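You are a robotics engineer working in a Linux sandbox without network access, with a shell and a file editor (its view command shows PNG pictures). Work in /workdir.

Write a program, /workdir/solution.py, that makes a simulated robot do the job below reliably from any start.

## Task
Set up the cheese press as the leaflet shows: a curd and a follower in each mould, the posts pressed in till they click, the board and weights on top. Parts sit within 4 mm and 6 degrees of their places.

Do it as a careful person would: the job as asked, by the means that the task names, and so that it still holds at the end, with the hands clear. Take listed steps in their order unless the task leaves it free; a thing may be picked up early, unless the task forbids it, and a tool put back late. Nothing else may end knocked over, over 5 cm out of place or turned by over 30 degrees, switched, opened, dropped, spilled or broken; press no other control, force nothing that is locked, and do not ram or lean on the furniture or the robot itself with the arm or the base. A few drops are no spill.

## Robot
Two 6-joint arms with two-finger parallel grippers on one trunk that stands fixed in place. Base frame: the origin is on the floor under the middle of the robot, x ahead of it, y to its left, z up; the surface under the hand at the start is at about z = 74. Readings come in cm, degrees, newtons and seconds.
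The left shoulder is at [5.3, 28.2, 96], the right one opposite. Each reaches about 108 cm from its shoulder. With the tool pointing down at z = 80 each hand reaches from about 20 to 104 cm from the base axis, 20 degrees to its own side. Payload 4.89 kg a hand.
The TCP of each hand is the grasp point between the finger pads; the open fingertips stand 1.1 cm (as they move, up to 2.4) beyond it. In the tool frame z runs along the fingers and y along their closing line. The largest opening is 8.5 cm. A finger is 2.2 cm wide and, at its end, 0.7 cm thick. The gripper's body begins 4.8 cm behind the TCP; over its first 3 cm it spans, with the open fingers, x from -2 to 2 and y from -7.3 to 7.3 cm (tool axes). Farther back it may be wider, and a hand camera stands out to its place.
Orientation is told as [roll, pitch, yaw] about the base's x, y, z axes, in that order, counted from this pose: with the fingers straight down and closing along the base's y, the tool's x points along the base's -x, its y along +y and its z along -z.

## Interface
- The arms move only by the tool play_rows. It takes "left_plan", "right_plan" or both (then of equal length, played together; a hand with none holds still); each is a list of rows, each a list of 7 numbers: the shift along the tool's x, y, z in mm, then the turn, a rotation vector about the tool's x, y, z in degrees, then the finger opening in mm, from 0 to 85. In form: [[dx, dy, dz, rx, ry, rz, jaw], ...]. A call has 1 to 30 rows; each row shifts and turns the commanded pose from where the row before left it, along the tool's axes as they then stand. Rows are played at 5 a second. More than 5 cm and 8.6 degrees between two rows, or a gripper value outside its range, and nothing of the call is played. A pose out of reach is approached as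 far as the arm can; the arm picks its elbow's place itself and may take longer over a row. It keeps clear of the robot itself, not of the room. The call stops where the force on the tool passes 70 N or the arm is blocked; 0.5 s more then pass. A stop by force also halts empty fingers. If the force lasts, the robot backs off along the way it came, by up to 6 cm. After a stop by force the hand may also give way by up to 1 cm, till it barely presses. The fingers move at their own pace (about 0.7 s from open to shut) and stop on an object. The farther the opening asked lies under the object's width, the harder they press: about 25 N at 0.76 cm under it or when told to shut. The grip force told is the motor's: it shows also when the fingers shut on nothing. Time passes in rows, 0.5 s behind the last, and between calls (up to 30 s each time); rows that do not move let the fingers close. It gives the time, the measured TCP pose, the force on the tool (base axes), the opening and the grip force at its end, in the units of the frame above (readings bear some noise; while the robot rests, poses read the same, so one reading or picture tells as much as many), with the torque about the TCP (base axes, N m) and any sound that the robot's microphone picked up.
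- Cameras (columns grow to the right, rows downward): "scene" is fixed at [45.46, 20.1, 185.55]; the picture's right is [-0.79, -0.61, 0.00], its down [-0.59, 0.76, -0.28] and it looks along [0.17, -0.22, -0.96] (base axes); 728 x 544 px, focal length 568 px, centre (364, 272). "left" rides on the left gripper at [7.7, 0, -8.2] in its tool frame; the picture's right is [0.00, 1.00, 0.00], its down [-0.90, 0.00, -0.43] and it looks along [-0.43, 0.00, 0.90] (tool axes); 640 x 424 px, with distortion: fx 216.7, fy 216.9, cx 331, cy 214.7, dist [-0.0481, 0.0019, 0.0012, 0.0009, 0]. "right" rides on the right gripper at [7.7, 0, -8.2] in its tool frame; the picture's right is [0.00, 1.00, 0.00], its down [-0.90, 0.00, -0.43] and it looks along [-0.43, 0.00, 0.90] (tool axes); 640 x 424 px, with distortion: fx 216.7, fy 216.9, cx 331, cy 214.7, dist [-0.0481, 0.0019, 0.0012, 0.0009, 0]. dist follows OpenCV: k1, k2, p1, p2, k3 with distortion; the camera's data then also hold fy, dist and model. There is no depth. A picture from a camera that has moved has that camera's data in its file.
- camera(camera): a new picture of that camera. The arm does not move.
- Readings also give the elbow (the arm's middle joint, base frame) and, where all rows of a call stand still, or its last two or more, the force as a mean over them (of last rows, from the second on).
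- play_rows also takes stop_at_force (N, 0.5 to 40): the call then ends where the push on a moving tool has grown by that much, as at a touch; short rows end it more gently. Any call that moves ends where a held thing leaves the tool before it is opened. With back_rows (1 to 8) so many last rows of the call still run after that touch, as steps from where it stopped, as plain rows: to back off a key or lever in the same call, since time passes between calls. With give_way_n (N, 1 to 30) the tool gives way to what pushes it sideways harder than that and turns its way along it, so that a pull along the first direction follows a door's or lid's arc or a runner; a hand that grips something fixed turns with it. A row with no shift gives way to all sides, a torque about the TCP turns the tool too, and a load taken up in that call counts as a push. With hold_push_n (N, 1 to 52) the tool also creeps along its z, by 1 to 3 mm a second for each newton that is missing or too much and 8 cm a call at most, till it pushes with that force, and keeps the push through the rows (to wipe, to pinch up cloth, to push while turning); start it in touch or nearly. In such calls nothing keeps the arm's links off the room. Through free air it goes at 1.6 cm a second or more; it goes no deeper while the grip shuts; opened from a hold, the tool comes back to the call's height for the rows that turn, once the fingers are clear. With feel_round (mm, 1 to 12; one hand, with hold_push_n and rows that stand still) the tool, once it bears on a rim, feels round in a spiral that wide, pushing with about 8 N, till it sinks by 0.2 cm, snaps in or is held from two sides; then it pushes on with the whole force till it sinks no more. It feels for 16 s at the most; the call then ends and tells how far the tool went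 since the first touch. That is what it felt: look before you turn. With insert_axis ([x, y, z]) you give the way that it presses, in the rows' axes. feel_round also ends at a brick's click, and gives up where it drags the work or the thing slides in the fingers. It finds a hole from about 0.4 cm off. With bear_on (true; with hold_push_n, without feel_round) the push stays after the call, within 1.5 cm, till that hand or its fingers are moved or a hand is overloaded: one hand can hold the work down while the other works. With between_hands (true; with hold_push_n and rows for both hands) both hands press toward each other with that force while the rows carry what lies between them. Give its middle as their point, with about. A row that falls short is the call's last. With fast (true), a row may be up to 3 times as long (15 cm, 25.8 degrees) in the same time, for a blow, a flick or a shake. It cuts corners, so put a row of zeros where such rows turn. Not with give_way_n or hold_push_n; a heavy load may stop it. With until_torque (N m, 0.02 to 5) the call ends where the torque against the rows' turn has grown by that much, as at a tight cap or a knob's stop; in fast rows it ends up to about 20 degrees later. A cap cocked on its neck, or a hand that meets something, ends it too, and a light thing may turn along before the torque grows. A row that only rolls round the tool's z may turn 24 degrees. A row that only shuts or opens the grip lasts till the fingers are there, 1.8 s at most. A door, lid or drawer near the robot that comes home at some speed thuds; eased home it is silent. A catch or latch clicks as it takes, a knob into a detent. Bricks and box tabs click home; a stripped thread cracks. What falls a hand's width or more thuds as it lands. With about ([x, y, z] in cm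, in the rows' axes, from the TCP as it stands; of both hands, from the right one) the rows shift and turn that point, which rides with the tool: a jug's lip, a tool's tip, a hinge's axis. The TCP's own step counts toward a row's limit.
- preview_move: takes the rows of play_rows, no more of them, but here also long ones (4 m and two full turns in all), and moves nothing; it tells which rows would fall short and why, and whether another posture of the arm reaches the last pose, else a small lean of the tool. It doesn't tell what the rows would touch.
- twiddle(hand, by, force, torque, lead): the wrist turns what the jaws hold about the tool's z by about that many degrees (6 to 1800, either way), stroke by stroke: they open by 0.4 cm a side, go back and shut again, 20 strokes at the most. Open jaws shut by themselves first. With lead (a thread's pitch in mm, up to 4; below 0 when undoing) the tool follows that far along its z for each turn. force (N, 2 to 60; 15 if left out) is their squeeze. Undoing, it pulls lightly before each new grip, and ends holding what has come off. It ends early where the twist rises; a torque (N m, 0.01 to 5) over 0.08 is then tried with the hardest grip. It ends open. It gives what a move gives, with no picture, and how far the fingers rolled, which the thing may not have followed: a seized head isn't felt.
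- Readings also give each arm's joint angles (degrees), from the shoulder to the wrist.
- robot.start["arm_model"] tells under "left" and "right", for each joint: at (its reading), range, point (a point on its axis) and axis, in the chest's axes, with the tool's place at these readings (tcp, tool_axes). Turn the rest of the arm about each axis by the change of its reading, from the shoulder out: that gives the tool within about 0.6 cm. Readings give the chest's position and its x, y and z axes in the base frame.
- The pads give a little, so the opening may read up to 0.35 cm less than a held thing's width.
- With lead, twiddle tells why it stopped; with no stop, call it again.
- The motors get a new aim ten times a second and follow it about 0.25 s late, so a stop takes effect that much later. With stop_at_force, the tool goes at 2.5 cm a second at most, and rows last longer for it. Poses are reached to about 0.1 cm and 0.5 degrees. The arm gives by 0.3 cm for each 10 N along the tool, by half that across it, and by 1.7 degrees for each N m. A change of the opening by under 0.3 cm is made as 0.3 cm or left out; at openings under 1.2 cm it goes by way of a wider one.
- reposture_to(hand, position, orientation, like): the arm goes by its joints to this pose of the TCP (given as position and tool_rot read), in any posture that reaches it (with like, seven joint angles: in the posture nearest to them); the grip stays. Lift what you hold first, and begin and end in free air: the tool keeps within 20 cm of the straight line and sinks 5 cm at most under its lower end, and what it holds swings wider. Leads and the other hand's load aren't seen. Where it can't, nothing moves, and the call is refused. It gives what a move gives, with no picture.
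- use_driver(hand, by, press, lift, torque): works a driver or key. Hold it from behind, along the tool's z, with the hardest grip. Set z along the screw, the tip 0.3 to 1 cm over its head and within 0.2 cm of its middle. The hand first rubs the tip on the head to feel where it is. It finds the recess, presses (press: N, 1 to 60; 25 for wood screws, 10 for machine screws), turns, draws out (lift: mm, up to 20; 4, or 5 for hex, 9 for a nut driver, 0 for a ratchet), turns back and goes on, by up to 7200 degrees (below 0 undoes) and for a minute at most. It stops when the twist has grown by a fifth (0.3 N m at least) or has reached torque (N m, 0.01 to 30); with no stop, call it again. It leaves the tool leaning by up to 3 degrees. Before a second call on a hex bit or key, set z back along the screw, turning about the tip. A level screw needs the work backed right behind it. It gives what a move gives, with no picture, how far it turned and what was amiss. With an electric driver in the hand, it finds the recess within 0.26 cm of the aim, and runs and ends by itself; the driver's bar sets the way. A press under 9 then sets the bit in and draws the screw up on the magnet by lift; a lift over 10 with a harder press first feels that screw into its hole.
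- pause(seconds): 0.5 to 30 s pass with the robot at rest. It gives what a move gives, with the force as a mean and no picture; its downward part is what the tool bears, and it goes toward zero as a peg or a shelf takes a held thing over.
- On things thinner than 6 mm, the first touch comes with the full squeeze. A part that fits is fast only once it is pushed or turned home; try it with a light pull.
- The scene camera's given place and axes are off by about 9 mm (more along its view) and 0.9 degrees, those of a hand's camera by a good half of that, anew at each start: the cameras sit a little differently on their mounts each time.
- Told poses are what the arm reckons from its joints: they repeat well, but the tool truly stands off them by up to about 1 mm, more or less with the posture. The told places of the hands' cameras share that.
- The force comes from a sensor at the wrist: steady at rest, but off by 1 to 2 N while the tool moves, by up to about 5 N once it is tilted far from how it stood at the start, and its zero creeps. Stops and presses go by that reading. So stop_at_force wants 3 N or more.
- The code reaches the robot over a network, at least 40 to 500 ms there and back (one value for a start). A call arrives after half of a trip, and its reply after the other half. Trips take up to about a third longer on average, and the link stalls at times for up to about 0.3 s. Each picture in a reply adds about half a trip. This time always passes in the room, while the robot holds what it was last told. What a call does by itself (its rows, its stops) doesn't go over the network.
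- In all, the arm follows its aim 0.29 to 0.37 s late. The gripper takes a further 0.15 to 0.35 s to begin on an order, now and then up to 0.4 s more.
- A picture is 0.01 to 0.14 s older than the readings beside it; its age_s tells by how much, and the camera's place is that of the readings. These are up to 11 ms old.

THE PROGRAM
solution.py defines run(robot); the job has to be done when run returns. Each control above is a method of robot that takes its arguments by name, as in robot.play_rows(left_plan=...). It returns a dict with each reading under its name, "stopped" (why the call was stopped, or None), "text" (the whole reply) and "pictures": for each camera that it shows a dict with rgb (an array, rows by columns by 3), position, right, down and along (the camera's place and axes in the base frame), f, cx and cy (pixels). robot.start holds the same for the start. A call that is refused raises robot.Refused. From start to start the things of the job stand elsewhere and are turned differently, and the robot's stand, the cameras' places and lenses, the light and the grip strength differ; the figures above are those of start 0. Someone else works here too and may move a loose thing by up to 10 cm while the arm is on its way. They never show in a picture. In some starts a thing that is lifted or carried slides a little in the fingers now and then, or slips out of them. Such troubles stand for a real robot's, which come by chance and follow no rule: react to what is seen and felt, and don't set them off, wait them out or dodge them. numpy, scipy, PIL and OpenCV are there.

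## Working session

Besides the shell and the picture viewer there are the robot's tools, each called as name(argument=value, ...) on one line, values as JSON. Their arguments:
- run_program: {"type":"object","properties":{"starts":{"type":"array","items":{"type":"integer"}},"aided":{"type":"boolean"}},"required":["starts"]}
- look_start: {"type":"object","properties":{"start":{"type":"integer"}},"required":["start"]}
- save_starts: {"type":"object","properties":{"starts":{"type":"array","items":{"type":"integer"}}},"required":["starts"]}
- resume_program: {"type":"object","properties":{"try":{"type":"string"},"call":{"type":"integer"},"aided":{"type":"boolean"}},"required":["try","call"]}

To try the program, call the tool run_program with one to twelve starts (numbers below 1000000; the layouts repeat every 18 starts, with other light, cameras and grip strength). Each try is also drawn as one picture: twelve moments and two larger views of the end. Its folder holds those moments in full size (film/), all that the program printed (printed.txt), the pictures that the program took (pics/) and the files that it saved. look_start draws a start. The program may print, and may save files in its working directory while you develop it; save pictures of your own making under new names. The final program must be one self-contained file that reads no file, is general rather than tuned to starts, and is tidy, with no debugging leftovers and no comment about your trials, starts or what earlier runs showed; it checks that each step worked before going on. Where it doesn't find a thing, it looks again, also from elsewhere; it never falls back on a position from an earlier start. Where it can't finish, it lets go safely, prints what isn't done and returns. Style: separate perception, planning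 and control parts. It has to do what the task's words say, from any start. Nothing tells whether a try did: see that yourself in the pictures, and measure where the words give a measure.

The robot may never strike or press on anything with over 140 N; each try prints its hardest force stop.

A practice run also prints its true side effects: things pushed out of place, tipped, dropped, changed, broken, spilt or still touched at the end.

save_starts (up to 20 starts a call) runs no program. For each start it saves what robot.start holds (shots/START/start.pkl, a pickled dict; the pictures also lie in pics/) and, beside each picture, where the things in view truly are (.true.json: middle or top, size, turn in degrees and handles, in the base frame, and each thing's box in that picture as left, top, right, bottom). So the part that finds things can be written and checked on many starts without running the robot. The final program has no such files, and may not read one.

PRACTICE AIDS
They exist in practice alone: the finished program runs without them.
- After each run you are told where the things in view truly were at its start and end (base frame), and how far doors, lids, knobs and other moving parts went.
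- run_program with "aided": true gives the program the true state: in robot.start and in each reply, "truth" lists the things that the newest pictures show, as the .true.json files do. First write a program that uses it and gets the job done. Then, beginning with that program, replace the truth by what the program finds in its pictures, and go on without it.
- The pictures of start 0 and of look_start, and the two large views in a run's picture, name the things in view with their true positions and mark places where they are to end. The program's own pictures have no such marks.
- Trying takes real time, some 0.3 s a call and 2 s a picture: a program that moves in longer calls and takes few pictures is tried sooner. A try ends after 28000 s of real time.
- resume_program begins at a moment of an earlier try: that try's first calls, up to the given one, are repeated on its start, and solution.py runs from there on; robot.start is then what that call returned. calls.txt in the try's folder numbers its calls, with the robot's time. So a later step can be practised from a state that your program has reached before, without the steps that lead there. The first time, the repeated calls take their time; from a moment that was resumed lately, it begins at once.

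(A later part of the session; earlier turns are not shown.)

```bash
cd /workdir && sed -n 1,420p src/b_perception.py
```

```text
# =============================================================================
# Perception
# =============================================================================

@dataclass(eq=False)
class Thing:
    shape: Shape
    pose: np.ndarray
    match: float = 0.0      # share of its edges that the last pictures bore out

    @property
    def middle(self):
        return apply(self.pose, self.shape.middle)


def ramp(value, low, high):
    return np.clip((value - low) / (high - low), 0, 1)


def greyness(red, blue):
    return ramp(red, 0.07, 0.14) * ramp(red, 0.40, 0.31) * ramp(blue, -0.16, -0.08)


# Each colour as a function of redness, blueness and brightness against the table's green.
COLOURS = {
    "table": lambda r, b, v: ramp(abs(r), 0.12, 0.07) * ramp(abs(b), 0.16, 0.10),
    "wood": lambda r, b, v: ramp(r, 0.10, 0.18) * ramp(b, -0.04, -0.10),
    "brown": lambda r, b, v: ramp(r - b, 0.30, 0.90),
    "blue": lambda r, b, v: ramp(b - r, 0.18, 0.45),
    "steel": lambda r, b, v: greyness(r, b) * ramp(b, -0.04, 0.04),
    "white": lambda r, b, v: greyness(r, b) * (0.6 + 0.4 * ramp(v, -0.3, 0.1)),
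    "paper": lambda r, b, v: greyness(r, b + 0.08),
    "cream": lambda r, b, v: (ramp(r, 0.08, 0.16) * ramp(r, 0.42, 0.33) * ramp(b, -0.24, -0.16)
                              * ramp(v - 2 * b, -0.35, -0.05)),
    "iron": lambda r, b, v: ramp(r + b, 0.10, 0.24) * ramp(b, -0.02, 0.06) * ramp(v, 0.0, -0.35),
}
# The mix of red, green and blue in which a top face stands out from its surroundings.
CHANNELS = {"wood": (0.8, 0.2, 0.0), "steel": (0.3, 0.0, 0.7)}


def log_colour(rgb):
    level = np.log(cv2.GaussianBlur(rgb.astype(np.float32), (0, 0), 0.8) + 8)
    return np.dstack([level[..., 0] - level[..., 1], level[..., 2] - level[..., 1], level[..., 1]])


def table_colour(colour):
    """The typical colour of the green table top in a picture, or None if little of it shows."""
    red, blue, level = colour[::3, ::3].transpose(2, 0, 1)
    green = (red < -0.13) & (red > -0.6) & (blue > -0.3) & (blue < 0.03) & (level > 3.8)
    return np.median(colour[::3, ::3][green], axis=0) if green.mean() > 0.03 else None


class View:
    """A picture with its camera. mount corrects the camera's told pose."""

    def __init__(self, picture, mount, usual_green=None):
        left, _, right = np.linalg.svd(np.array([picture[k] for k in ("right", "down", "along")]).T)
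        self.told = frame(left @ right, picture["position"])
        self.pose = self.told @ mount
        self.focal = np.array([picture["f"], picture.get("fy", picture["f"])])
        self.centre = np.array([picture["cx"], picture["cy"]]) - 0.5
        self.lens = picture.get("dist", np.zeros(5))
        self.rgb = cv2.GaussianBlur(np.asarray(picture["rgb"], np.float32), (0, 0), 0.6)
        colour = log_colour(np.asarray(picture["rgb"]))
        greens = (table_colour(colour), usual_green, np.median(colour, axis=(0, 1)))
        self.green = next(green for green in greens if green is not None)
        self.colour = colour - self.green
        self.tool = None        # for a hand's camera: the tool's pose
        self.gripper = []       # and the gripper, as a thing that hides others
        self._cues = {}

    def cue(self, colour):
        """For each pixel, how well it fits this colour (0 to 1)."""
        if colour not in self._cues:
            self._cues[colour] = COLOURS[colour](*self.colour.transpose(2, 0, 1)).astype(np.float32)
        return self._cues[colour]

    def project(self, points):
        local = apply(inverse(self.pose), points)
        depth = np.maximum(local[..., 2], 0.01)
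        x, y = local[..., 0] / depth, local[..., 1] / depth
        k1, k2, p1, p2, k3 = self.lens
        r2 = np.minimum(x * x + y * y, 6.0)
        gain = 1 + r2 * (k1 + r2 * (k2 + r2 * k3)) + np.clip(2 * (p1 * y + p2 * x), -0.1, 0.1)
        return np.stack([x * gain + p2 * r2, y * gain + p1 * r2], -1) * self.focal + self.centre

    def holds(self, pixels, border=3):
        return np.all((pixels > border) & (pixels < np.array(self.rgb.shape[1::-1]) - border), -1)

    def sees(self, points, others):
        """Which points lie in the picture, hidden neither by the gripper nor by other things."""
        seen = self.holds(self.project(points))
        for thing in self.gripper + list(others):
            local = inverse(thing.pose)
            eye, ends = apply(local, self.pose[:3, 3]), apply(local, points)
            for faces in thing.shape.faces:
                seen &= ~pierces(eye, ends, faces, 0.12)
        return seen


def sample(image, pixels):
    pixels = np.clip(pixels, -9999, 9999).astype(np.float32)
    return cv2.remap(image, pixels[..., 0], pixels[..., 1], cv2.INTER_LINEAR,
                     borderMode=cv2.BORDER_REPLICATE)


def pierces(eye, ends, faces, margin):
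    """Which lines of sight pass through a convex piece before they get to their ends."""
    start = faces[:, :3] @ eye + faces[:, 3] - margin
    rate = (ends - eye) @ faces[:, :3].T + 1e-12
    crossing = -start / rate
    enter = np.where(rate < 0, crossing, 0).max(axis=1)
    leave = np.where(rate > 0, crossing, 1).min(axis=1)
    return np.maximum(enter, 0) < np.minimum(leave, 1 - 3 * abs(margin) / norm(ends - eye))


def silhouette(view, solid, pose):
    """Points on the outline of a convex piece, with the outward directions in the picture."""
    pixels = view.project(apply(pose, solid))
    hull = cv2.convexHull(np.clip(pixels, -2000, 2000).astype(np.float32), returnPoints=False)[:, 0]
    hull = np.append(hull, hull[0])
    sides = np.diff(pixels[hull], axis=0)
    run = np.append(0, np.cumsum(norm(sides) + 1e-9))
    at = np.linspace(0, run[-1], int(np.clip(run[-1] / 2.5, 8, 200)), endpoint=False)
    side = np.searchsorted(run, at, "right") - 1
    share = (at - run[side]) / np.diff(run)[side]
    depth = np.maximum(apply(inverse(view.pose) @ pose, solid)[hull, 2], 0.01)
    share = (share * depth[side] / (share * depth[side] + (1 - share) * depth[side + 1]))[:, None]
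    points = solid[hull[side]] * (1 - share) + solid[hull[side + 1]] * share
    return points, sides[side, ::-1] * [1, -1] / np.diff(run)[side, None]


def top_edge(view, edge, pose):
    """Outward directions in the picture for an edge of the top face, and a weight for each."""
    points, steps = edge
    pixels = view.project(apply(pose, points))
    along = view.project(apply(pose, points + 0.01 * np.cross(UP, steps))) - pixels
    across = view.project(apply(pose, points + 0.01 * steps)) - pixels
    normals = along[:, ::-1] * [1, -1] / (norm(along)[:, None] + 1e-12)
    spacing = norm(along) * 100 * norm(points[1] - points[0])
    return normals * np.sign((normals * across).sum(1))[:, None], np.minimum(spacing / 2, 1)


def model_edges(view, shape, pose):
    """The edges that a shape shows: points, directions, weights, and which are top edges."""
    eye = apply(inverse(pose), view.pose[:3, 3])
    found = []
    if not shape.rims:
        for index, solid in enumerate(shape.solids):
            points, normals = silhouette(view, solid, pose)
            found.append((points, normals, np.ones(len(points)), False, index))
    for edge in shape.rims + shape.holes:
        normals, weights = top_edge(view, edge, pose)
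        sight = eye - edge[0]
        weights *= sight[:, 2] > 0.15 * norm(sight)
        if any(edge is rim for rim in shape.rims) and shape.colour == "wood":
            foot = view.project(apply(pose, edge[0] * [1, 1, 0]))
            flank = ((foot - view.project(apply(pose, edge[0]))) * normals).sum(1)
            weights *= np.where((flank > 0.2) & (flank < 3.5), 0.1, 1)    # two edges blur into one
        found.append((edge[0], normals, weights, True, 0))
    for points, _, weights, _, own in found:
        for index, faces in enumerate(shape.faces):
            if index != own:
                weights *= ~pierces(eye, points, faces, -0.02)
                if not shape.rims:
                    weights *= ~pierces(eye, 2 * points - eye, faces, -0.02)
    points, normals, weights = (np.concatenate([part[k] for part in found]) for k in range(3))
    on_top = np.concatenate([np.full(len(part[0]), part[3]) for part in found])
    return points, normals, weights, on_top


def find_edges(view, shape, pixels, normals, on_top, reach):
    """Searches along each direction for the shape's edge; gives its offset and its strength."""
    offsets = np.arange(-reach - 2, reach + 2.1, 0.5)
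    lines = pixels[:, None] + offsets[:, None] * normals[:, None]
    aside = (normals[:, ::-1] * [1, -1])[:, None]
    rgb = sum(sample(view.rgb, lines + k * aside) for k in (-1, 0, 1)) / 3
    cue = sample(view.cue(shape.colour), lines)
    drop = (rgb[:, 3:-5] - rgb[:, 5:-3]) / (rgb.mean(axis=(1, 2), keepdims=True) + 30)
    inside, outside = np.maximum(cue[:, :-8], cue[:, 2:-6]), cue[:, 8:]
    top = on_top[:, None]
    channel = CHANNELS.get(shape.colour, (0.33, 0.34, 0.33))
    slope = np.where(top, np.maximum(drop @ channel, 0), norm(drop) / 1.5)
    strength = slope * np.where(top, 0.3 + 0.7 * inside, inside * (1 - 0.75 * outside))
    offsets = offsets[4:-4]
    peak = np.zeros_like(slope, bool)
    peak[:, 1:-1] = (slope[:, 1:-1] >= slope[:, :-2]) & (slope[:, 1:-1] > slope[:, 2:])
    merit = np.sqrt(strength) * peak * np.exp(-0.5 * (offsets / reach) ** 2)
    rows, best = np.arange(len(pixels)), np.clip(merit.argmax(1), 1, len(offsets) - 2)
    before, at, after = (slope[rows, best + k] for k in (-1, 0, 1))
    fine = np.clip(0.25 * (after - before) / (2 * at - before - after + 1e-9), -0.25, 0.25)
    return offsets[best] + fine, ramp(strength[rows, best] * peak[rows, best], 0.004, 0.02)


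@dataclass
class Edges:
    """A thing's edges as measured in one view."""
    points: np.ndarray      # on the model, in the base frame
    gains: np.ndarray       # pixels that the model's edge moves for each cm
    offsets: np.ndarray     # pixels from the model's edge to the picture's
    weights: np.ndarray
    expected: float         # the weight that all visible edges would have

    def slopes(self, pivot):
        """How the edges move as the thing shifts along and turns about the pivot's axes."""
        lever = np.cross(self.points - pivot[:3, 3], self.gains)
        return np.c_[self.gains @ pivot[:3, :3], np.radians(lever @ pivot[:3, :3])]

    def trust(self, reach):
        return self.weights / (1 + (self.offsets / (0.3 * reach)) ** 2) ** 2


def measure_edges(view, shape, pose, others, reach):
    points, normals, weights, on_top = model_edges(view, shape, pose)
    points = apply(pose, points)
    weights = weights * view.sees(points, others)
    pixels = view.project(points)
    offsets, strength = find_edges(view, shape, pixels, normals, on_top, reach)
    gains = np.stack([((view.project(points + step) - pixels) * normals).sum(1) * 100
                      for step in np.eye(3) * 0.01], axis=1)
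    return Edges(points, gains, offsets, weights * strength, weights.sum())


def borne_out(measured):
    """The share of the expected edges that the pictures show at their places."""
    hits = sum((edges.weights * ramp(abs(edges.offsets), 1.6, 0.8)).sum() for edges in measured)
    return hits / max(sum(edges.expected for edges in measured), 12.0)


def in_line(views, thing, others):
    """Those of the others that stand near enough to a line of sight to hide the thing."""
    def near(view, other):
        sight, way = thing.middle - view.pose[:3, 3], other.middle - view.pose[:3, 3]
        gap = norm(way - sight * np.clip(way @ sight / (sight @ sight), 0, 1))
        return gap < 2 + sum(np.hypot(t.shape.radius, t.shape.height / 2) for t in (thing, other))
    return [o for o in others if o is not thing and any(near(view, o) for view in views)]


ON_TABLE = (3, 3, 0.001, 0.01, 0.01, 10)
ANYHOW = (3, 3, 1, 15, 15, 15)
NARROW = (4, 3, 2, 2)
WIDE = (10, 7, 5) + NARROW[1:]
WIDEST = (36, 30, 24, 20, 16, 12) + WIDE


def fit(views, thing, others=(), spread=ON_TABLE, reaches=WIDE, pivot=None):
    """Fits a thing's pose to the edges in the views and returns it as a new Thing.

    spread tells how far it may be off along and about the pivot's axes.
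    """
    pivot = shift(*thing.middle) if pivot is None else pivot
    others = in_line(views, thing, others)
    stiffness, step, pose = np.diag(1 / np.square(spread)), np.zeros(6), thing.pose
    for reach in reaches:
        normal, pull = stiffness.copy(), -stiffness @ step
        for view in views:
            edges = measure_edges(view, thing.shape, pose, others, reach)
            slopes = edges.slopes(pivot @ shift(*step[:3]))
            weighted = slopes.T * edges.trust(reach) / (0.5 * reach) ** 2
            normal += weighted @ slopes
            pull += weighted @ edges.offsets
        step += np.linalg.solve(normal, pull)
        pose = pivot @ small_move(step) @ inverse(pivot) @ thing.pose
    match = borne_out([measure_edges(view, thing.shape, pose, others, 2) for view in views])
    return Thing(thing.shape, pose, match)


def fit_mount(views, things, others, spread, reaches):
    """Fits how a camera sits on its mount, along with the poses of the things that it saw.

    Corrects the views, and returns the mount, the things, and how well each view agrees.
    """
    mount, poses = inverse(views[0].told) @ views[0].pose, [thing.pose for thing in things]
    stiffness = np.diag(1 / np.square([0.7] * 6 + list(spread) * len(things)))
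    total = np.zeros(len(stiffness))
    hiding = [in_line(views, thing, others) for thing in things]
    for reach in reaches:
        normal, pull, agreement = stiffness.copy(), -stiffness @ total, []
        for view in views:
            measured = [measure_edges(view, thing.shape, pose, near, reach)
                        for thing, pose, near in zip(things, poses, hiding)]
            agreement.append(borne_out(measured))
            for index, edges in enumerate(measured):
                slopes = np.zeros((len(edges.points), len(total)))
                slopes[:, :6] = -edges.slopes(view.pose)
                slopes[:, 6 * index + 6:6 * index + 12] = edges.slopes(shift(*poses[index][:3, 3]))
                weighted = slopes.T * edges.trust(reach) / (0.5 * reach) ** 2
                normal += weighted @ slopes
                pull += weighted @ edges.offsets
        steps = np.linalg.solve(normal, pull).reshape(-1, 6)
        total += steps.ravel()
        mount = mount @ small_move(steps[0])
        poses = [frame((turn(*step[3:]) @ pose)[:3, :3], pose[:3, 3] + step[:3])
                 for pose, step in zip(poses, steps[1:])]
        for view in views:
            view.pose = view.told @ mount
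    return mount, [Thing(t.shape, pose) for t, pose in zip(things, poses)], agreement


def colour_share(view, thing, others=()):
    """The share of a thing's visible inside that has its colour; None if it is mostly hidden."""
    mix = np.random.default_rng(0).dirichlet(np.full(3, 0.7), 120)
    points = []
    for solid in thing.shape.solids[:2]:
        picks = solid[np.random.default_rng(1).integers(len(solid), size=mix.shape)]
        points.append(0.85 * (picks * mix[..., None]).sum(1) + 0.15 * solid.mean(0))
    points = apply(thing.pose, np.vstack(points))
    seen = view.sees(points, in_line([view], thing, others))
    if seen.mean() < 0.4:
        return None
    return float(sample(view.cue(thing.shape.colour), view.project(points[seen])[None]).mean())


class Chart:
    """A view redrawn as a map of a level plane."""
    CELL = 0.3

    def __init__(self, view, low, high, z):
        self.view, self.low, self.z = view, np.asarray(low, float), z
        xs, ys = (np.arange(a, b, self.CELL) for a, b in zip(low, high))
        self.points = np.stack(np.meshgrid(xs, ys, [z]), axis=-1)[:, :, 0]
        self.pixels = view.project(self.points)
        self.seen = view.holds(self.pixels, 0)

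    def cue(self, colour):
        return sample(self.view.cue(colour), self.pixels) * self.seen

    def fill(self, outline):
        return cv2.fillConvexPoly(np.zeros(self.seen.shape, np.uint8),
                                  ((outline - self.low) / self.CELL).astype(np.int32), 1)

    def cells(self, points):
        """The cells behind which these points appear."""
        eye = self.view.pose[:3, 3]
        scale = (eye[2] - self.z) / np.maximum(eye[2] - points[:, 2:], 0.5)
        return (eye[:2] + (points[:, :2] - eye[:2]) * scale - self.low) / self.CELL

    def draw(self, things, size=None, corner=(0, 0)):
        image = np.zeros(self.seen.shape if size is None else size, np.uint8)
        for thing in things:
            for solid in thing.shape.solids:
                cells = (self.cells(apply(thing.pose, solid)) - corner) * 8
                cv2.fillConvexPoly(image, cv2.convexHull(cells.astype(np.int32)), 1, shift=3)
        return image

    def slide(self, cue, thing, reach):
        """Slides the thing's silhouette over the cue; gives the best overlap and that pose."""
        cells, room = self.cells(apply(thing.pose, thing.shape.corners)), int(reach / self.CELL)
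        corner = np.floor(cells.min(0)).astype(int) - 4
        size = np.minimum(np.ceil(cells.max(0)).astype(int) + 5 - corner, 300)
        inside = self.draw([thing], size[::-1], corner)
        band = cv2.dilate(inside, cv2.getStructuringElement(cv2.MORPH_ELLIPSE, (7, 7))) - inside
        template = (inside / max(inside.sum(), 1) - 0.6 * band / max(band.sum(), 1))
        move = np.float32([[1, 0, room - corner[0]], [0, 1, room - corner[1]]])
        window = cv2.warpAffine(cue, move, tuple(int(n) for n in size + 2 * room))
        _, score, _, at = cv2.minMaxLoc(
            cv2.matchTemplate(window, template.astype(np.float32), cv2.TM_CCORR))
        return score, shift(*(np.array(at) - room) * self.CELL) @ thing.pose


def find_table(view):
    """The corners of the table top's outline."""
    chart = Chart(view, (10, -110), (160, 110), TABLE_Z)
    green = cv2.morphologyEx((chart.cue("table") > 0.5).astype(np.uint8), cv2.MORPH_OPEN,
                             np.ones((5, 5), np.uint8))
    _, labels, stats, _ = cv2.connectedComponentsWithStats(cv2.dilate(green, np.ones((7, 7))))
    areas = stats[1:, cv2.CC_STAT_AREA]
    large = np.isin(labels, 1 + np.flatnonzero(areas > 0.15 * areas.max())) & (green > 0)
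    return cv2.convexHull(chart.points[large][:, :2].astype(np.float32))[:, 0]


def inset(outline, point):
    """How far a point lies inside an outline."""
    return cv2.pointPolygonTest(outline, (float(point[0]), float(point[1])), True)


def resting(shape, attitude, at=(0, 0)):
    """The pose in which a shape lies on the table so turned, with its middle over a point."""
    middle = apply(attitude, shape.middle)
    lowest = apply(attitude, shape.corners)[:, 2].min()
    return shift(at[0] - middle[0], at[1] - middle[1], TABLE_Z - lowest) @ attitude


def find_leaflet(view, table):
    """The leaflet's stand, found by the patch of the table that it hides; or None."""
    chart = Chart(view, table.min(0), table.max(0), TABLE_Z)
    cue = (chart.cue("paper") - chart.cue("table")) * chart.fill(table)
    column, row = cv2.minMaxLoc(cv2.GaussianBlur(cue, (0, 0), 6 / chart.CELL))[3]
    at, yaw = chart.points[row, column], 0
    for reach, step in ((18, 8), (6, 2), (2, 0.5)):
        overlap, pose = max(
            (chart.slide(cue, Thing(LEAFLET, resting(LEAFLET, turn(z=yaw + k * step), at)), reach)
             for k in range(-5, 6)), key=lambda guess: guess[0])
        at, yaw = pose[:3, 3], heading(pose)
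    return Thing(LEAFLET, pose, overlap) if overlap > 0.4 else None


def attitudes(shape, fallen):
    """The ways in which a shape may stand on the table, or lie after a fall."""
    if shape.period:
        return [turn(z=angle) for angle in np.arange(0, shape.period, 5)]
    if not fallen:
        return [np.eye(4)]
    lean, step = (104.6 if shape is FOLLOWER else 90), (5 if shape is POST else 15)
    lying = [turn(z=angle) @ turn(y=lean) for angle in range(0, 360, step)]
    return lying if shape is POST else [np.eye(4)] + lying


def search(view, shape, table, known, around=None, fallen=False):
    """All places where the view shows this shape apart from the known things, best first."""
    low, high = (table.min(0) - 8, table.max(0) + 8) if around is None else (
        around[:2] - 16 - shape.radius, around[:2] + 16 + shape.radius)
    chart = Chart(view, low, high, TABLE_Z + (0.8 if shape is POST else min(shape.height / 2, 3)))
    on_table = chart.fill(table)
    cue = (chart.cue(shape.colour) * (1 - chart.draw(known + view.gripper))
           * cv2.dilate(on_table, np.ones((9, 9))))
    girth = min(np.ptp(shape.solids[0], axis=0)[:2])
    mass = cv2.GaussianBlur(cue * on_table, (0, 0), 0.25 * girth / chart.CELL)
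    reach = 8 if shape is POST else 0.6 * shape.radius
    guesses = []
```

```bash
cd /workdir && sed -n 420,483p src/b_perception.py; cat src/c_planning.py
```

```text
    guesses = []
    for _ in range(8 if shape.period else 60):
        _, most, _, cell = cv2.minMaxLoc(mass)
        if most < 0.4:
            break
        cv2.circle(mass, cell, int(1.4 * reach / chart.CELL), 0, -1)
        seed = chart.points[cell[1], cell[0]]
        tried = [chart.slide(cue, Thing(shape, resting(shape, attitude, seed)), reach)
                 for attitude in attitudes(shape, fallen)]
        ranked = sorted(tried[1:], key=lambda guess: -guess[0])
        guesses += tried[:1] + ranked[:4] if fallen else [max(tried, key=lambda guess: guess[0])]
    found = []
    for overlap, pose in sorted(guesses, key=lambda guess: -guess[0])[:40]:
        if overlap > 0.3:
            thing = fit([view], Thing(shape, pose), known, reaches=(6, 4, 3, 2))
            thing.match *= np.sqrt(overlap * (colour_share(view, thing, known) or 0))
            if inset(table, thing.middle) > -1:
                found.append(thing)
    distinct = []
    for thing in sorted(found, key=lambda thing: -thing.match):
        if all(norm(thing.middle - other.middle) > 0.8 * girth for other in distinct):
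            distinct.append(thing)
    return distinct


def gap_to_front(view, base):
    """The base's pose, turned so that the gap between its rails lies on its -y side."""
    def rail_contrast(side):
        grid = np.stack(np.meshgrid(np.linspace(-1.2, 1.2, 7), side * np.linspace(3.4, 6.2, 15),
                                    [BASE_TOP + 0.3]), axis=-1)[:, :, 0]
        profile = sample(view.rgb, view.project(apply(base.pose, grid))).mean(axis=(1, 2))
        return (np.linspace(profile[0], profile[-1], 15) - profile).max()
    return base.pose if rail_contrast(1) > rail_contrast(-1) else base.pose @ turn(z=180)




def locate(view, thing, others, table):
    """A loose thing's pose in a close view, at or near where it was thought to be; or None."""
    others = [other for other in others if other is not thing]
    found = fit([view], thing, others)
    if found.match < 0.8:
        loose = fit([view], found, others, ANYHOW)
        found = loose if loose.match > found.match + 0.15 else found
    if found.match < 0.4 or (colour_share(view, found, others) or 1) < 0.4:
        nearby = search(view, thing.shape, table, others, around=thing.middle)
        return nearby[0] if nearby and nearby[0].match > 0.35 else None
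    return found


def locate_held(view, load, others):
    """The pose in the tool frame of what the fingers hold, as the hand's camera sees it."""
    def fitted(start, spread):
        thing = Thing(load.shape, view.tool @ start @ load.pose)
        return fit([view], thing, others, spread, pivot=view.tool)

    spin = 5 if load.shape.period else 0.01
    best = fitted(np.eye(4), (0.1, 0.1, 0.01, 0.5, 0.5, spin))
    if best.match < 0.7:
        slid = max((fitted(shift(z=slide) @ turn(y=angle), (1, 0.1, 1, 0.5, 10, spin))
                    for slide in (0, 1) for angle in range(-18, 19, 6)), key=lambda t: t.match)
        best = slid if slid.match > best.match + 0.15 else best
    return Thing(load.shape, inverse(view.tool) @ best.pose, best.match)

# =============================================================================
# Planning
# =============================================================================

class Arm:
    """What one arm can reach, and where its links then are."""

    def __init__(self, start, side):
        model = start["arm_model"][side]
        chest = frame(np.array(start["chest axes"]).T, start["chest position"])
        joints, tcp = apply(chest, model["point"]), apply(chest, model["tcp"])
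        across = chest[:3, :3] @ model["axis"][1]
        self.side = side
        self.shoulder = joints[0]
        self.upper = norm(np.cross(joints[3] - joints[1], across))
        self.fore = norm(np.cross(joints[4] - joints[3], across))
        self.offset = abs((joints[5] - joints[0]) @ across) * -np.sign(self.shoulder[1])
        tool_axis = (tcp - joints[6]) / norm(tcp - joints[6])
        self.knuckle = norm(np.cross(joints[5] - tcp, tool_axis))
        self.tool_length = (tcp - joints[5]) @ tool_axis
        self.home = shift(32, 1.5 * self.shoulder[1], TABLE_Z + 32) @ TOOL_DOWN

    def bearing(self, point):
        way = point - self.shoulder
        return np.degrees(np.arctan2(way[1], way[0])
                          - np.arcsin(np.clip(self.offset / norm(way[:2]), -1, 1)))

    def _wrist(self, tool):
        hand = tool[:3, 3] - self.tool_length * tool[:3, 2]
        across = turn(z=self.bearing(hand))[:3, 1]
        knuckle = np.cross(tool[:3, 2], across)
        knuckle /= norm(knuckle) + 1e-9
        inner = hand - self.knuckle * knuckle
        return hand, inner, inner - self.offset * across, knuckle, across

    def strain(self, tool):
        """Zero for an easy pose, growing towards the arm's limits, infinite beyond them."""
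        _, _, wrist, knuckle, across = self._wrist(tool)
        span = norm(wrist - self.shoulder)
        slack = self.upper + self.fore - span
        roll = np.degrees(np.arccos(np.clip(-tool[:3, 0] @ knuckle, -1, 1)))
        if slack < 0.7 or span < 22 or roll > 168 or abs(tool[:3, 2] @ across) > 0.85:
            return np.inf
        return 2 * ramp(slack, 3, 0.7) + ramp(roll, 150, 168) + roll / 400

    def undersides(self, tool):
        """Points on the lower side of the wrist and the forearm."""
        hand, inner, wrist, _, across = self._wrist(tool)
        back = (self.shoulder - wrist) / norm(self.shoulder - wrist)
        centres = [hand, inner, (inner + wrist) / 2, wrist, wrist + 8 * back, wrist + 16 * back]
        return (np.array(centres)[:, None] + LINK_BALL).reshape(-1, 3)

    def yaw(self, tool):
        """The tool's turn about the upright, counted the way the wrist can follow."""
        bearing = self.bearing(tool[:3, 3] - self.tool_length * tool[:3, 2])
        return bearing + wrap(heading(swing(tool[:3, 2], -UP) @ tool) - bearing)


LINK_BALL = np.vstack([circle(6, -1, count=12), circle(4.2, -4.8, count=8), [[0, 0, -6]]])


def tool_pose(position, yaw, axis=-UP):
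    return shift(*position) @ swing(-UP, axis / norm(axis)) @ turn(z=yaw) @ TOOL_DOWN


def surface_points(solids, spacing):
    """Points spread over the surfaces of convex pieces, their corners among them."""
    corners, points = np.vstack([s[::4] if len(s) > 30 else s for s in solids]), []
    for solid in solids:
        for triangle in solid[ConvexHull(solid).simplices]:
            count = int(norm(triangle - np.roll(triangle, 1, 0)).max() / spacing * 1.5) + 1
            mix = np.array([(a, b, count - a - b)
                            for a in range(count + 1) for b in range(count + 1 - a)])
            points.append(mix @ triangle / count)
    points = np.vstack(points)
    return np.vstack([corners, points[np.unique(points // spacing, axis=0, return_index=True)[1]]])


@lru_cache(maxsize=None)
def shape_points(shape):
    return surface_points(shape.solids, 1.5)


@lru_cache(maxsize=None)
def hand_points(width):
    """Points on the fingers, and on the rest of the hand, in the tool frame."""
    solids = gripper_solids(width)
    return surface_points(solids[:2], 0.6), surface_points(solids[2:] + [CAMERA_BODY], 1.4)


class Terrain:
    """The height of everything on the table, as maps with ever wider margins."""
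    CELL, LOW, SIZE = 0.2, np.array([10.0, -100.0]), (1000, 700)
    MARGINS = (0.2, 0.6, 1.4, 2.4)

    def __init__(self, things):
        height = np.full(self.SIZE, TABLE_Z, np.float32)
        for thing in things:
            for solid, faces in zip(thing.shape.solids, thing.shape.faces):
                cells = (apply(thing.pose, solid)[:, :2] - self.LOW) / self.CELL
                mask = cv2.fillConvexPoly(np.zeros(self.SIZE, np.uint8),
                                          cv2.convexHull((cells * 8).astype(np.int32)), 1, shift=3)
                planes = faces @ inverse(thing.pose)
                planes = planes[planes[:, 2] > 0.2]
                spots = np.c_[columns, rows] * self.CELL + self.LOW
                top = (-(spots @ planes[:, :2].T + planes[:, 3]) / planes[:, 2]).min(axis=1)
                height[rows, columns] = np.maximum(height[rows, columns], top)
        sizes = [2 * round(margin / self.CELL) + 1 for margin in self.MARGINS]
        self.maps = [cv2.dilate(height, cv2.getStructuringElement(cv2.MORPH_ELLIPSE, (n, n)))
                     for n in sizes]

    def overlap(self, points, margin):
        """How far points must rise to be clear of everything, with the margin of that rank."""
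        cells = np.rint((points[:, :2] - self.LOW) / self.CELL).astype(int)
        cells = np.clip(cells, 0, np.array(self.SIZE[::-1]) - 1)
        return (self.maps[margin][cells[:, 1], cells[:, 0]] - points[:, 2]).max()


def pose_cost(arm, terrain, tool, width):
    """How awkward it is to come down to this pose from above; infinite if it can't be done."""
    cost = arm.strain(tool) + arm.strain(shift(z=4) @ tool)
    if cost == np.inf or tool[2, 2] > -0.45 or terrain.overlap(arm.undersides(tool), 3) > -1:
        return np.inf
    fingers, body = (apply(tool, points) for points in hand_points(width))
    for margin, penalty in enumerate((np.inf, 3.0, 1.0)):
        if (terrain.overlap(fingers, margin) > -0.1
                or terrain.overlap(body, margin + 1) > -0.3 * (margin + 1)):
            return cost + penalty
    return cost


def plan_path(arm, terrain, start, goal, width, load=None):
    """Up, across and down from one pose to another, over all that stands between.

    load is a Thing with its pose in the tool frame. Gives three lists of poses, or None.
    """
    points = list(hand_points(width))
    if load is not None:
        points.append(apply(load.pose, shape_points(load.shape)))
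    points = np.vstack(points)
    way, yaws = goal[:3, 3] - start[:3, 3], (arm.yaw(start), arm.yaw(goal))
    aside = np.cross(UP, way) / (norm(way[:2]) + 1e-9)
    for bend in (0, 6, -6, 12, -12, 20, -20):
        count = 3 + int(max(norm(way) + 2 * abs(bend), abs(yaws[1] - yaws[0]) / 4,
                            20 * norm(goal[:3, 2] - start[:3, 2])) / 1.5)
        shares = np.linspace(0, 1, count)
        poses = [tool_pose(start[:3, 3] + s * way + bend * np.sin(np.pi * s) * aside,
                           yaws[0] + s * (yaws[1] - yaws[0]),
                           start[:3, 2] + s * (goal[:3, 2] - start[:3, 2])) for s in shares]
        lifts = [max(0.0, terrain.overlap(np.vstack([apply(pose, points), arm.undersides(pose)]), 3)
                     + HEADROOM) for pose in poses]
        poses = [shift(z=lift) @ pose for lift, pose in zip(arch(shares, lifts), poses)]
        if all(arm.strain(pose) < np.inf for pose in poses[0 if lifts[0] else 1:]):
            return [[start, poses[0]], poses, [poses[-1], goal]]
    return None


HEADROOM = 2.5


def arch(xs, ys):
    """The lowest curve without dips that passes over all the points."""
    kept = []
    for point in zip(xs, ys):
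        while len(kept) > 1 and np.interp(kept[-1][0], *zip(kept[-2], point)) >= kept[-1][1]:
            kept.pop()
        kept.append(point)
    return np.interp(xs, *zip(*kept))


@dataclass(frozen=True)
class Grip:
    """A way to hold a part. The fingertips end at the point, in the part's frame."""
    point: tuple
    width: float
    approach: float         # the opening on the way to the part
    release: float          # the opening to let go with
    squeeze: float = 0.0    # the opening asked for while holding
    spins: tuple = tuple(range(0, 360, 15))
    cost: float = 0.0

    def tool(self, spin, pitch):
        """The tool's pose in the part's frame, leaning by pitch about the closing line."""
        corner = 1.1 * (np.cos(np.radians(pitch)) + abs(np.sin(np.radians(pitch))))
        return (shift(*self.point) @ shift(z=corner) @ turn(z=spin) @ turn(y=pitch) @ TOOL_DOWN
                @ shift(z=1.1 - fingertip(self.width)))


GRIPS = {
    PAN: [Grip((0, PAN_WALL_Y, 0.8), 0.28, 1.6, 1.3, spins=(0, 180)),
          Grip((0, -6.5, 0.25), 2.8, 5.0, 3.8, spins=(90, 270), cost=3)],
    MOULD: [Grip((0, 0, 4.2), 6.0, 7.8, 6.9)],
    CURD: [Grip((0, 0, 2.1), 4.9, 7.5, 5.8, squeeze=4.35)],
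    FOLLOWER: [Grip((0, 0, 2.8), 2.6, 5.5, 3.8)],
    POST: [Grip((0, 0, 12.8), 1.6, 3.4, 3.0)],
    BOARD: [Grip((0, 0, BOARD_TOP + 0.3), 1.3, 3.2, 2.6)],
    WEIGHT: [Grip((0, 0, 0.4), 5.5, 7.5, 6.5)],
}
PITCHES = (0, 10, 20, 30, 38, 45, 53, 60)


@dataclass
class Transfer:
    """How one arm takes a thing and brings it to a goal."""
    cost: float
    arm: Arm
    thing: Thing
    grip: Grip
    pick: np.ndarray
    place: np.ndarray

    @property
    def load(self):
        return Thing(self.thing.shape, inverse(self.pick) @ self.thing.pose)


def with_level_side(thing):
    """A round thing's pose, spun about its axis so that its y axis is level."""
    if thing.shape.period or tilt(thing.pose) < 1:
        return thing.pose
    return thing.pose @ turn(z=np.degrees(np.arctan2(thing.pose[2, 1], thing.pose[2, 0])))


def raised_clear(terrain, tool, width, most):
    """The pose, lifted by at most so much to get the fingertips off what is under them."""
    lift = terrain.overlap(apply(tool, hand_points(width)[0]), 0) + 0.2
    return shift(z=np.clip(lift, 0, most)) @ tool


def pick_options(arm, terrain, thing, grip, pitch):
    """The cost, spin and tool pose of each way to take the thing with this grip and pitch."""
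    lying = 45 < tilt(thing.pose)
    for spin in grip.spins:
        local = grip.tool(spin, pitch)
        tool = with_level_side(thing) @ local
        if abs(tool[2, 1]) > (0.1 if lying else 0.45):
            continue
        tool = raised_clear(terrain, tool, grip.width, 1.0 if lying else 0.0)
        cost = pose_cost(arm, terrain, tool, grip.approach) + 3 * abs(tool[2, 1])
        if cost < np.inf and thing.shape.distance(
                apply(local, hand_points(grip.width)[1])).min() > 0.05:
            yield cost, spin, tool


def place_options(arm, terrain, shape, goal, grip, pitch):
    for spin in grip.spins:
        tool = raised_clear(terrain, goal @ grip.tool(spin, pitch), grip.width,
                            5.0 if shape is CURD else 0.0)
        cost = pose_cost(arm, terrain, tool, grip.release)
        if cost < np.inf:
            yield cost, spin, tool


def plan_transfer(tools, thing, goal, others):
    """The easiest way to bring a thing to a goal in one go, or None.

    tools gives the present pose of each arm that may do it.
    """
    shape, terrain = thing.shape, Terrain([other for other in others if other is not thing])
    best = None
    for lean in PITCHES:
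        lean_cost = lean / 12
        if best is not None and best.cost < lean_cost:
            break
        options = []
        for arm, grip, pitch in product(tools, GRIPS[shape], {lean, -lean}):
            picks = list(pick_options(arm, terrain, thing, grip, pitch))
            places = list(place_options(arm, terrain, shape, goal, grip, pitch)) if picks else []
            yaw, yaws = arm.yaw(tools[arm]), [arm.yaw(tool) for _, _, tool in places]
            for pick_cost, pick_spin, pick in picks:
                pick_yaw = arm.yaw(pick)
                for (place_cost, spin, place), place_yaw in zip(places, yaws):
                    if not shape.period or (spin - pick_spin) % shape.period == 0:
                        turning = (abs(pick_yaw - yaw) + abs(place_yaw - pick_yaw)) / 300
                        cost = lean_cost + grip.cost + pick_cost + place_cost + turning
                        options.append(Transfer(cost, arm, thing, grip, pick, place))
        for option in sorted(options, key=lambda option: option.cost)[:6]:
            if best is not None and best.cost < option.cost:
                break
            if plan_path(option.arm, terrain, option.pick, option.place, option.grip.width,
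                         option.load):
                best = option
                break
    return best


def plan_press(tools, post, others):
    """The arm and the pose with which shut fingertips rest on top of a post, or None."""
    terrain, top = Terrain(others), apply(post.pose, POST.height * UP)
    options = []
    for arm, spin, lean, sign in product(tools, range(0, 360, 15), PITCHES, (1, -1)):
        corner = 1.0 * sign * (lean > 0)
        tool = (shift(*top) @ turn(z=spin) @ turn(y=sign * lean) @ TOOL_DOWN
                @ shift(corner, 0, -fingertip(0)))
        cost = (pose_cost(arm, terrain, shift(z=0.5) @ tool, 0.0) + lean / 8
                + abs(arm.yaw(tool) - arm.yaw(tools[arm])) / 300
                + norm(tool[:3, 3] - tools[arm][:3, 3]) / 100)
        options.append((cost, arm, tool))
    cost, arm, tool = min(options, key=lambda option: option[0])
    return (arm, tool) if cost < np.inf else None


def plan_look(arm, terrain, target, height, yaw=0.0, lean=0.0):
    """A pose from which the hand's camera sees the target from about that height above it.

    yaw is counted from the arm's bearing, and the tool leans outwards by lean.
    """
    bearing = arm.bearing(target)
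    outward, ahead = turn(z=bearing)[:3, 0], turn(z=bearing + yaw)[:3, 0]
    attitude = tool_pose((0, 0, 0), bearing + yaw, np.tan(np.radians(lean)) * outward - UP)
    for back in range(0, 40, 2):
        eye = target + height * (UP - 0.1 * ahead) - (back + height * lean / 80) * outward
        tool = shift(*(eye - apply(attitude, CAMERA_EYE))) @ attitude
        points = np.vstack([apply(tool, np.vstack(hand_points(8.5))), arm.undersides(tool)])
        tool = shift(z=max(0.0, terrain.overlap(points, 3) + HEADROOM + 1)) @ tool
        if arm.strain(tool) < 1.8:
            return tool
    return None
```

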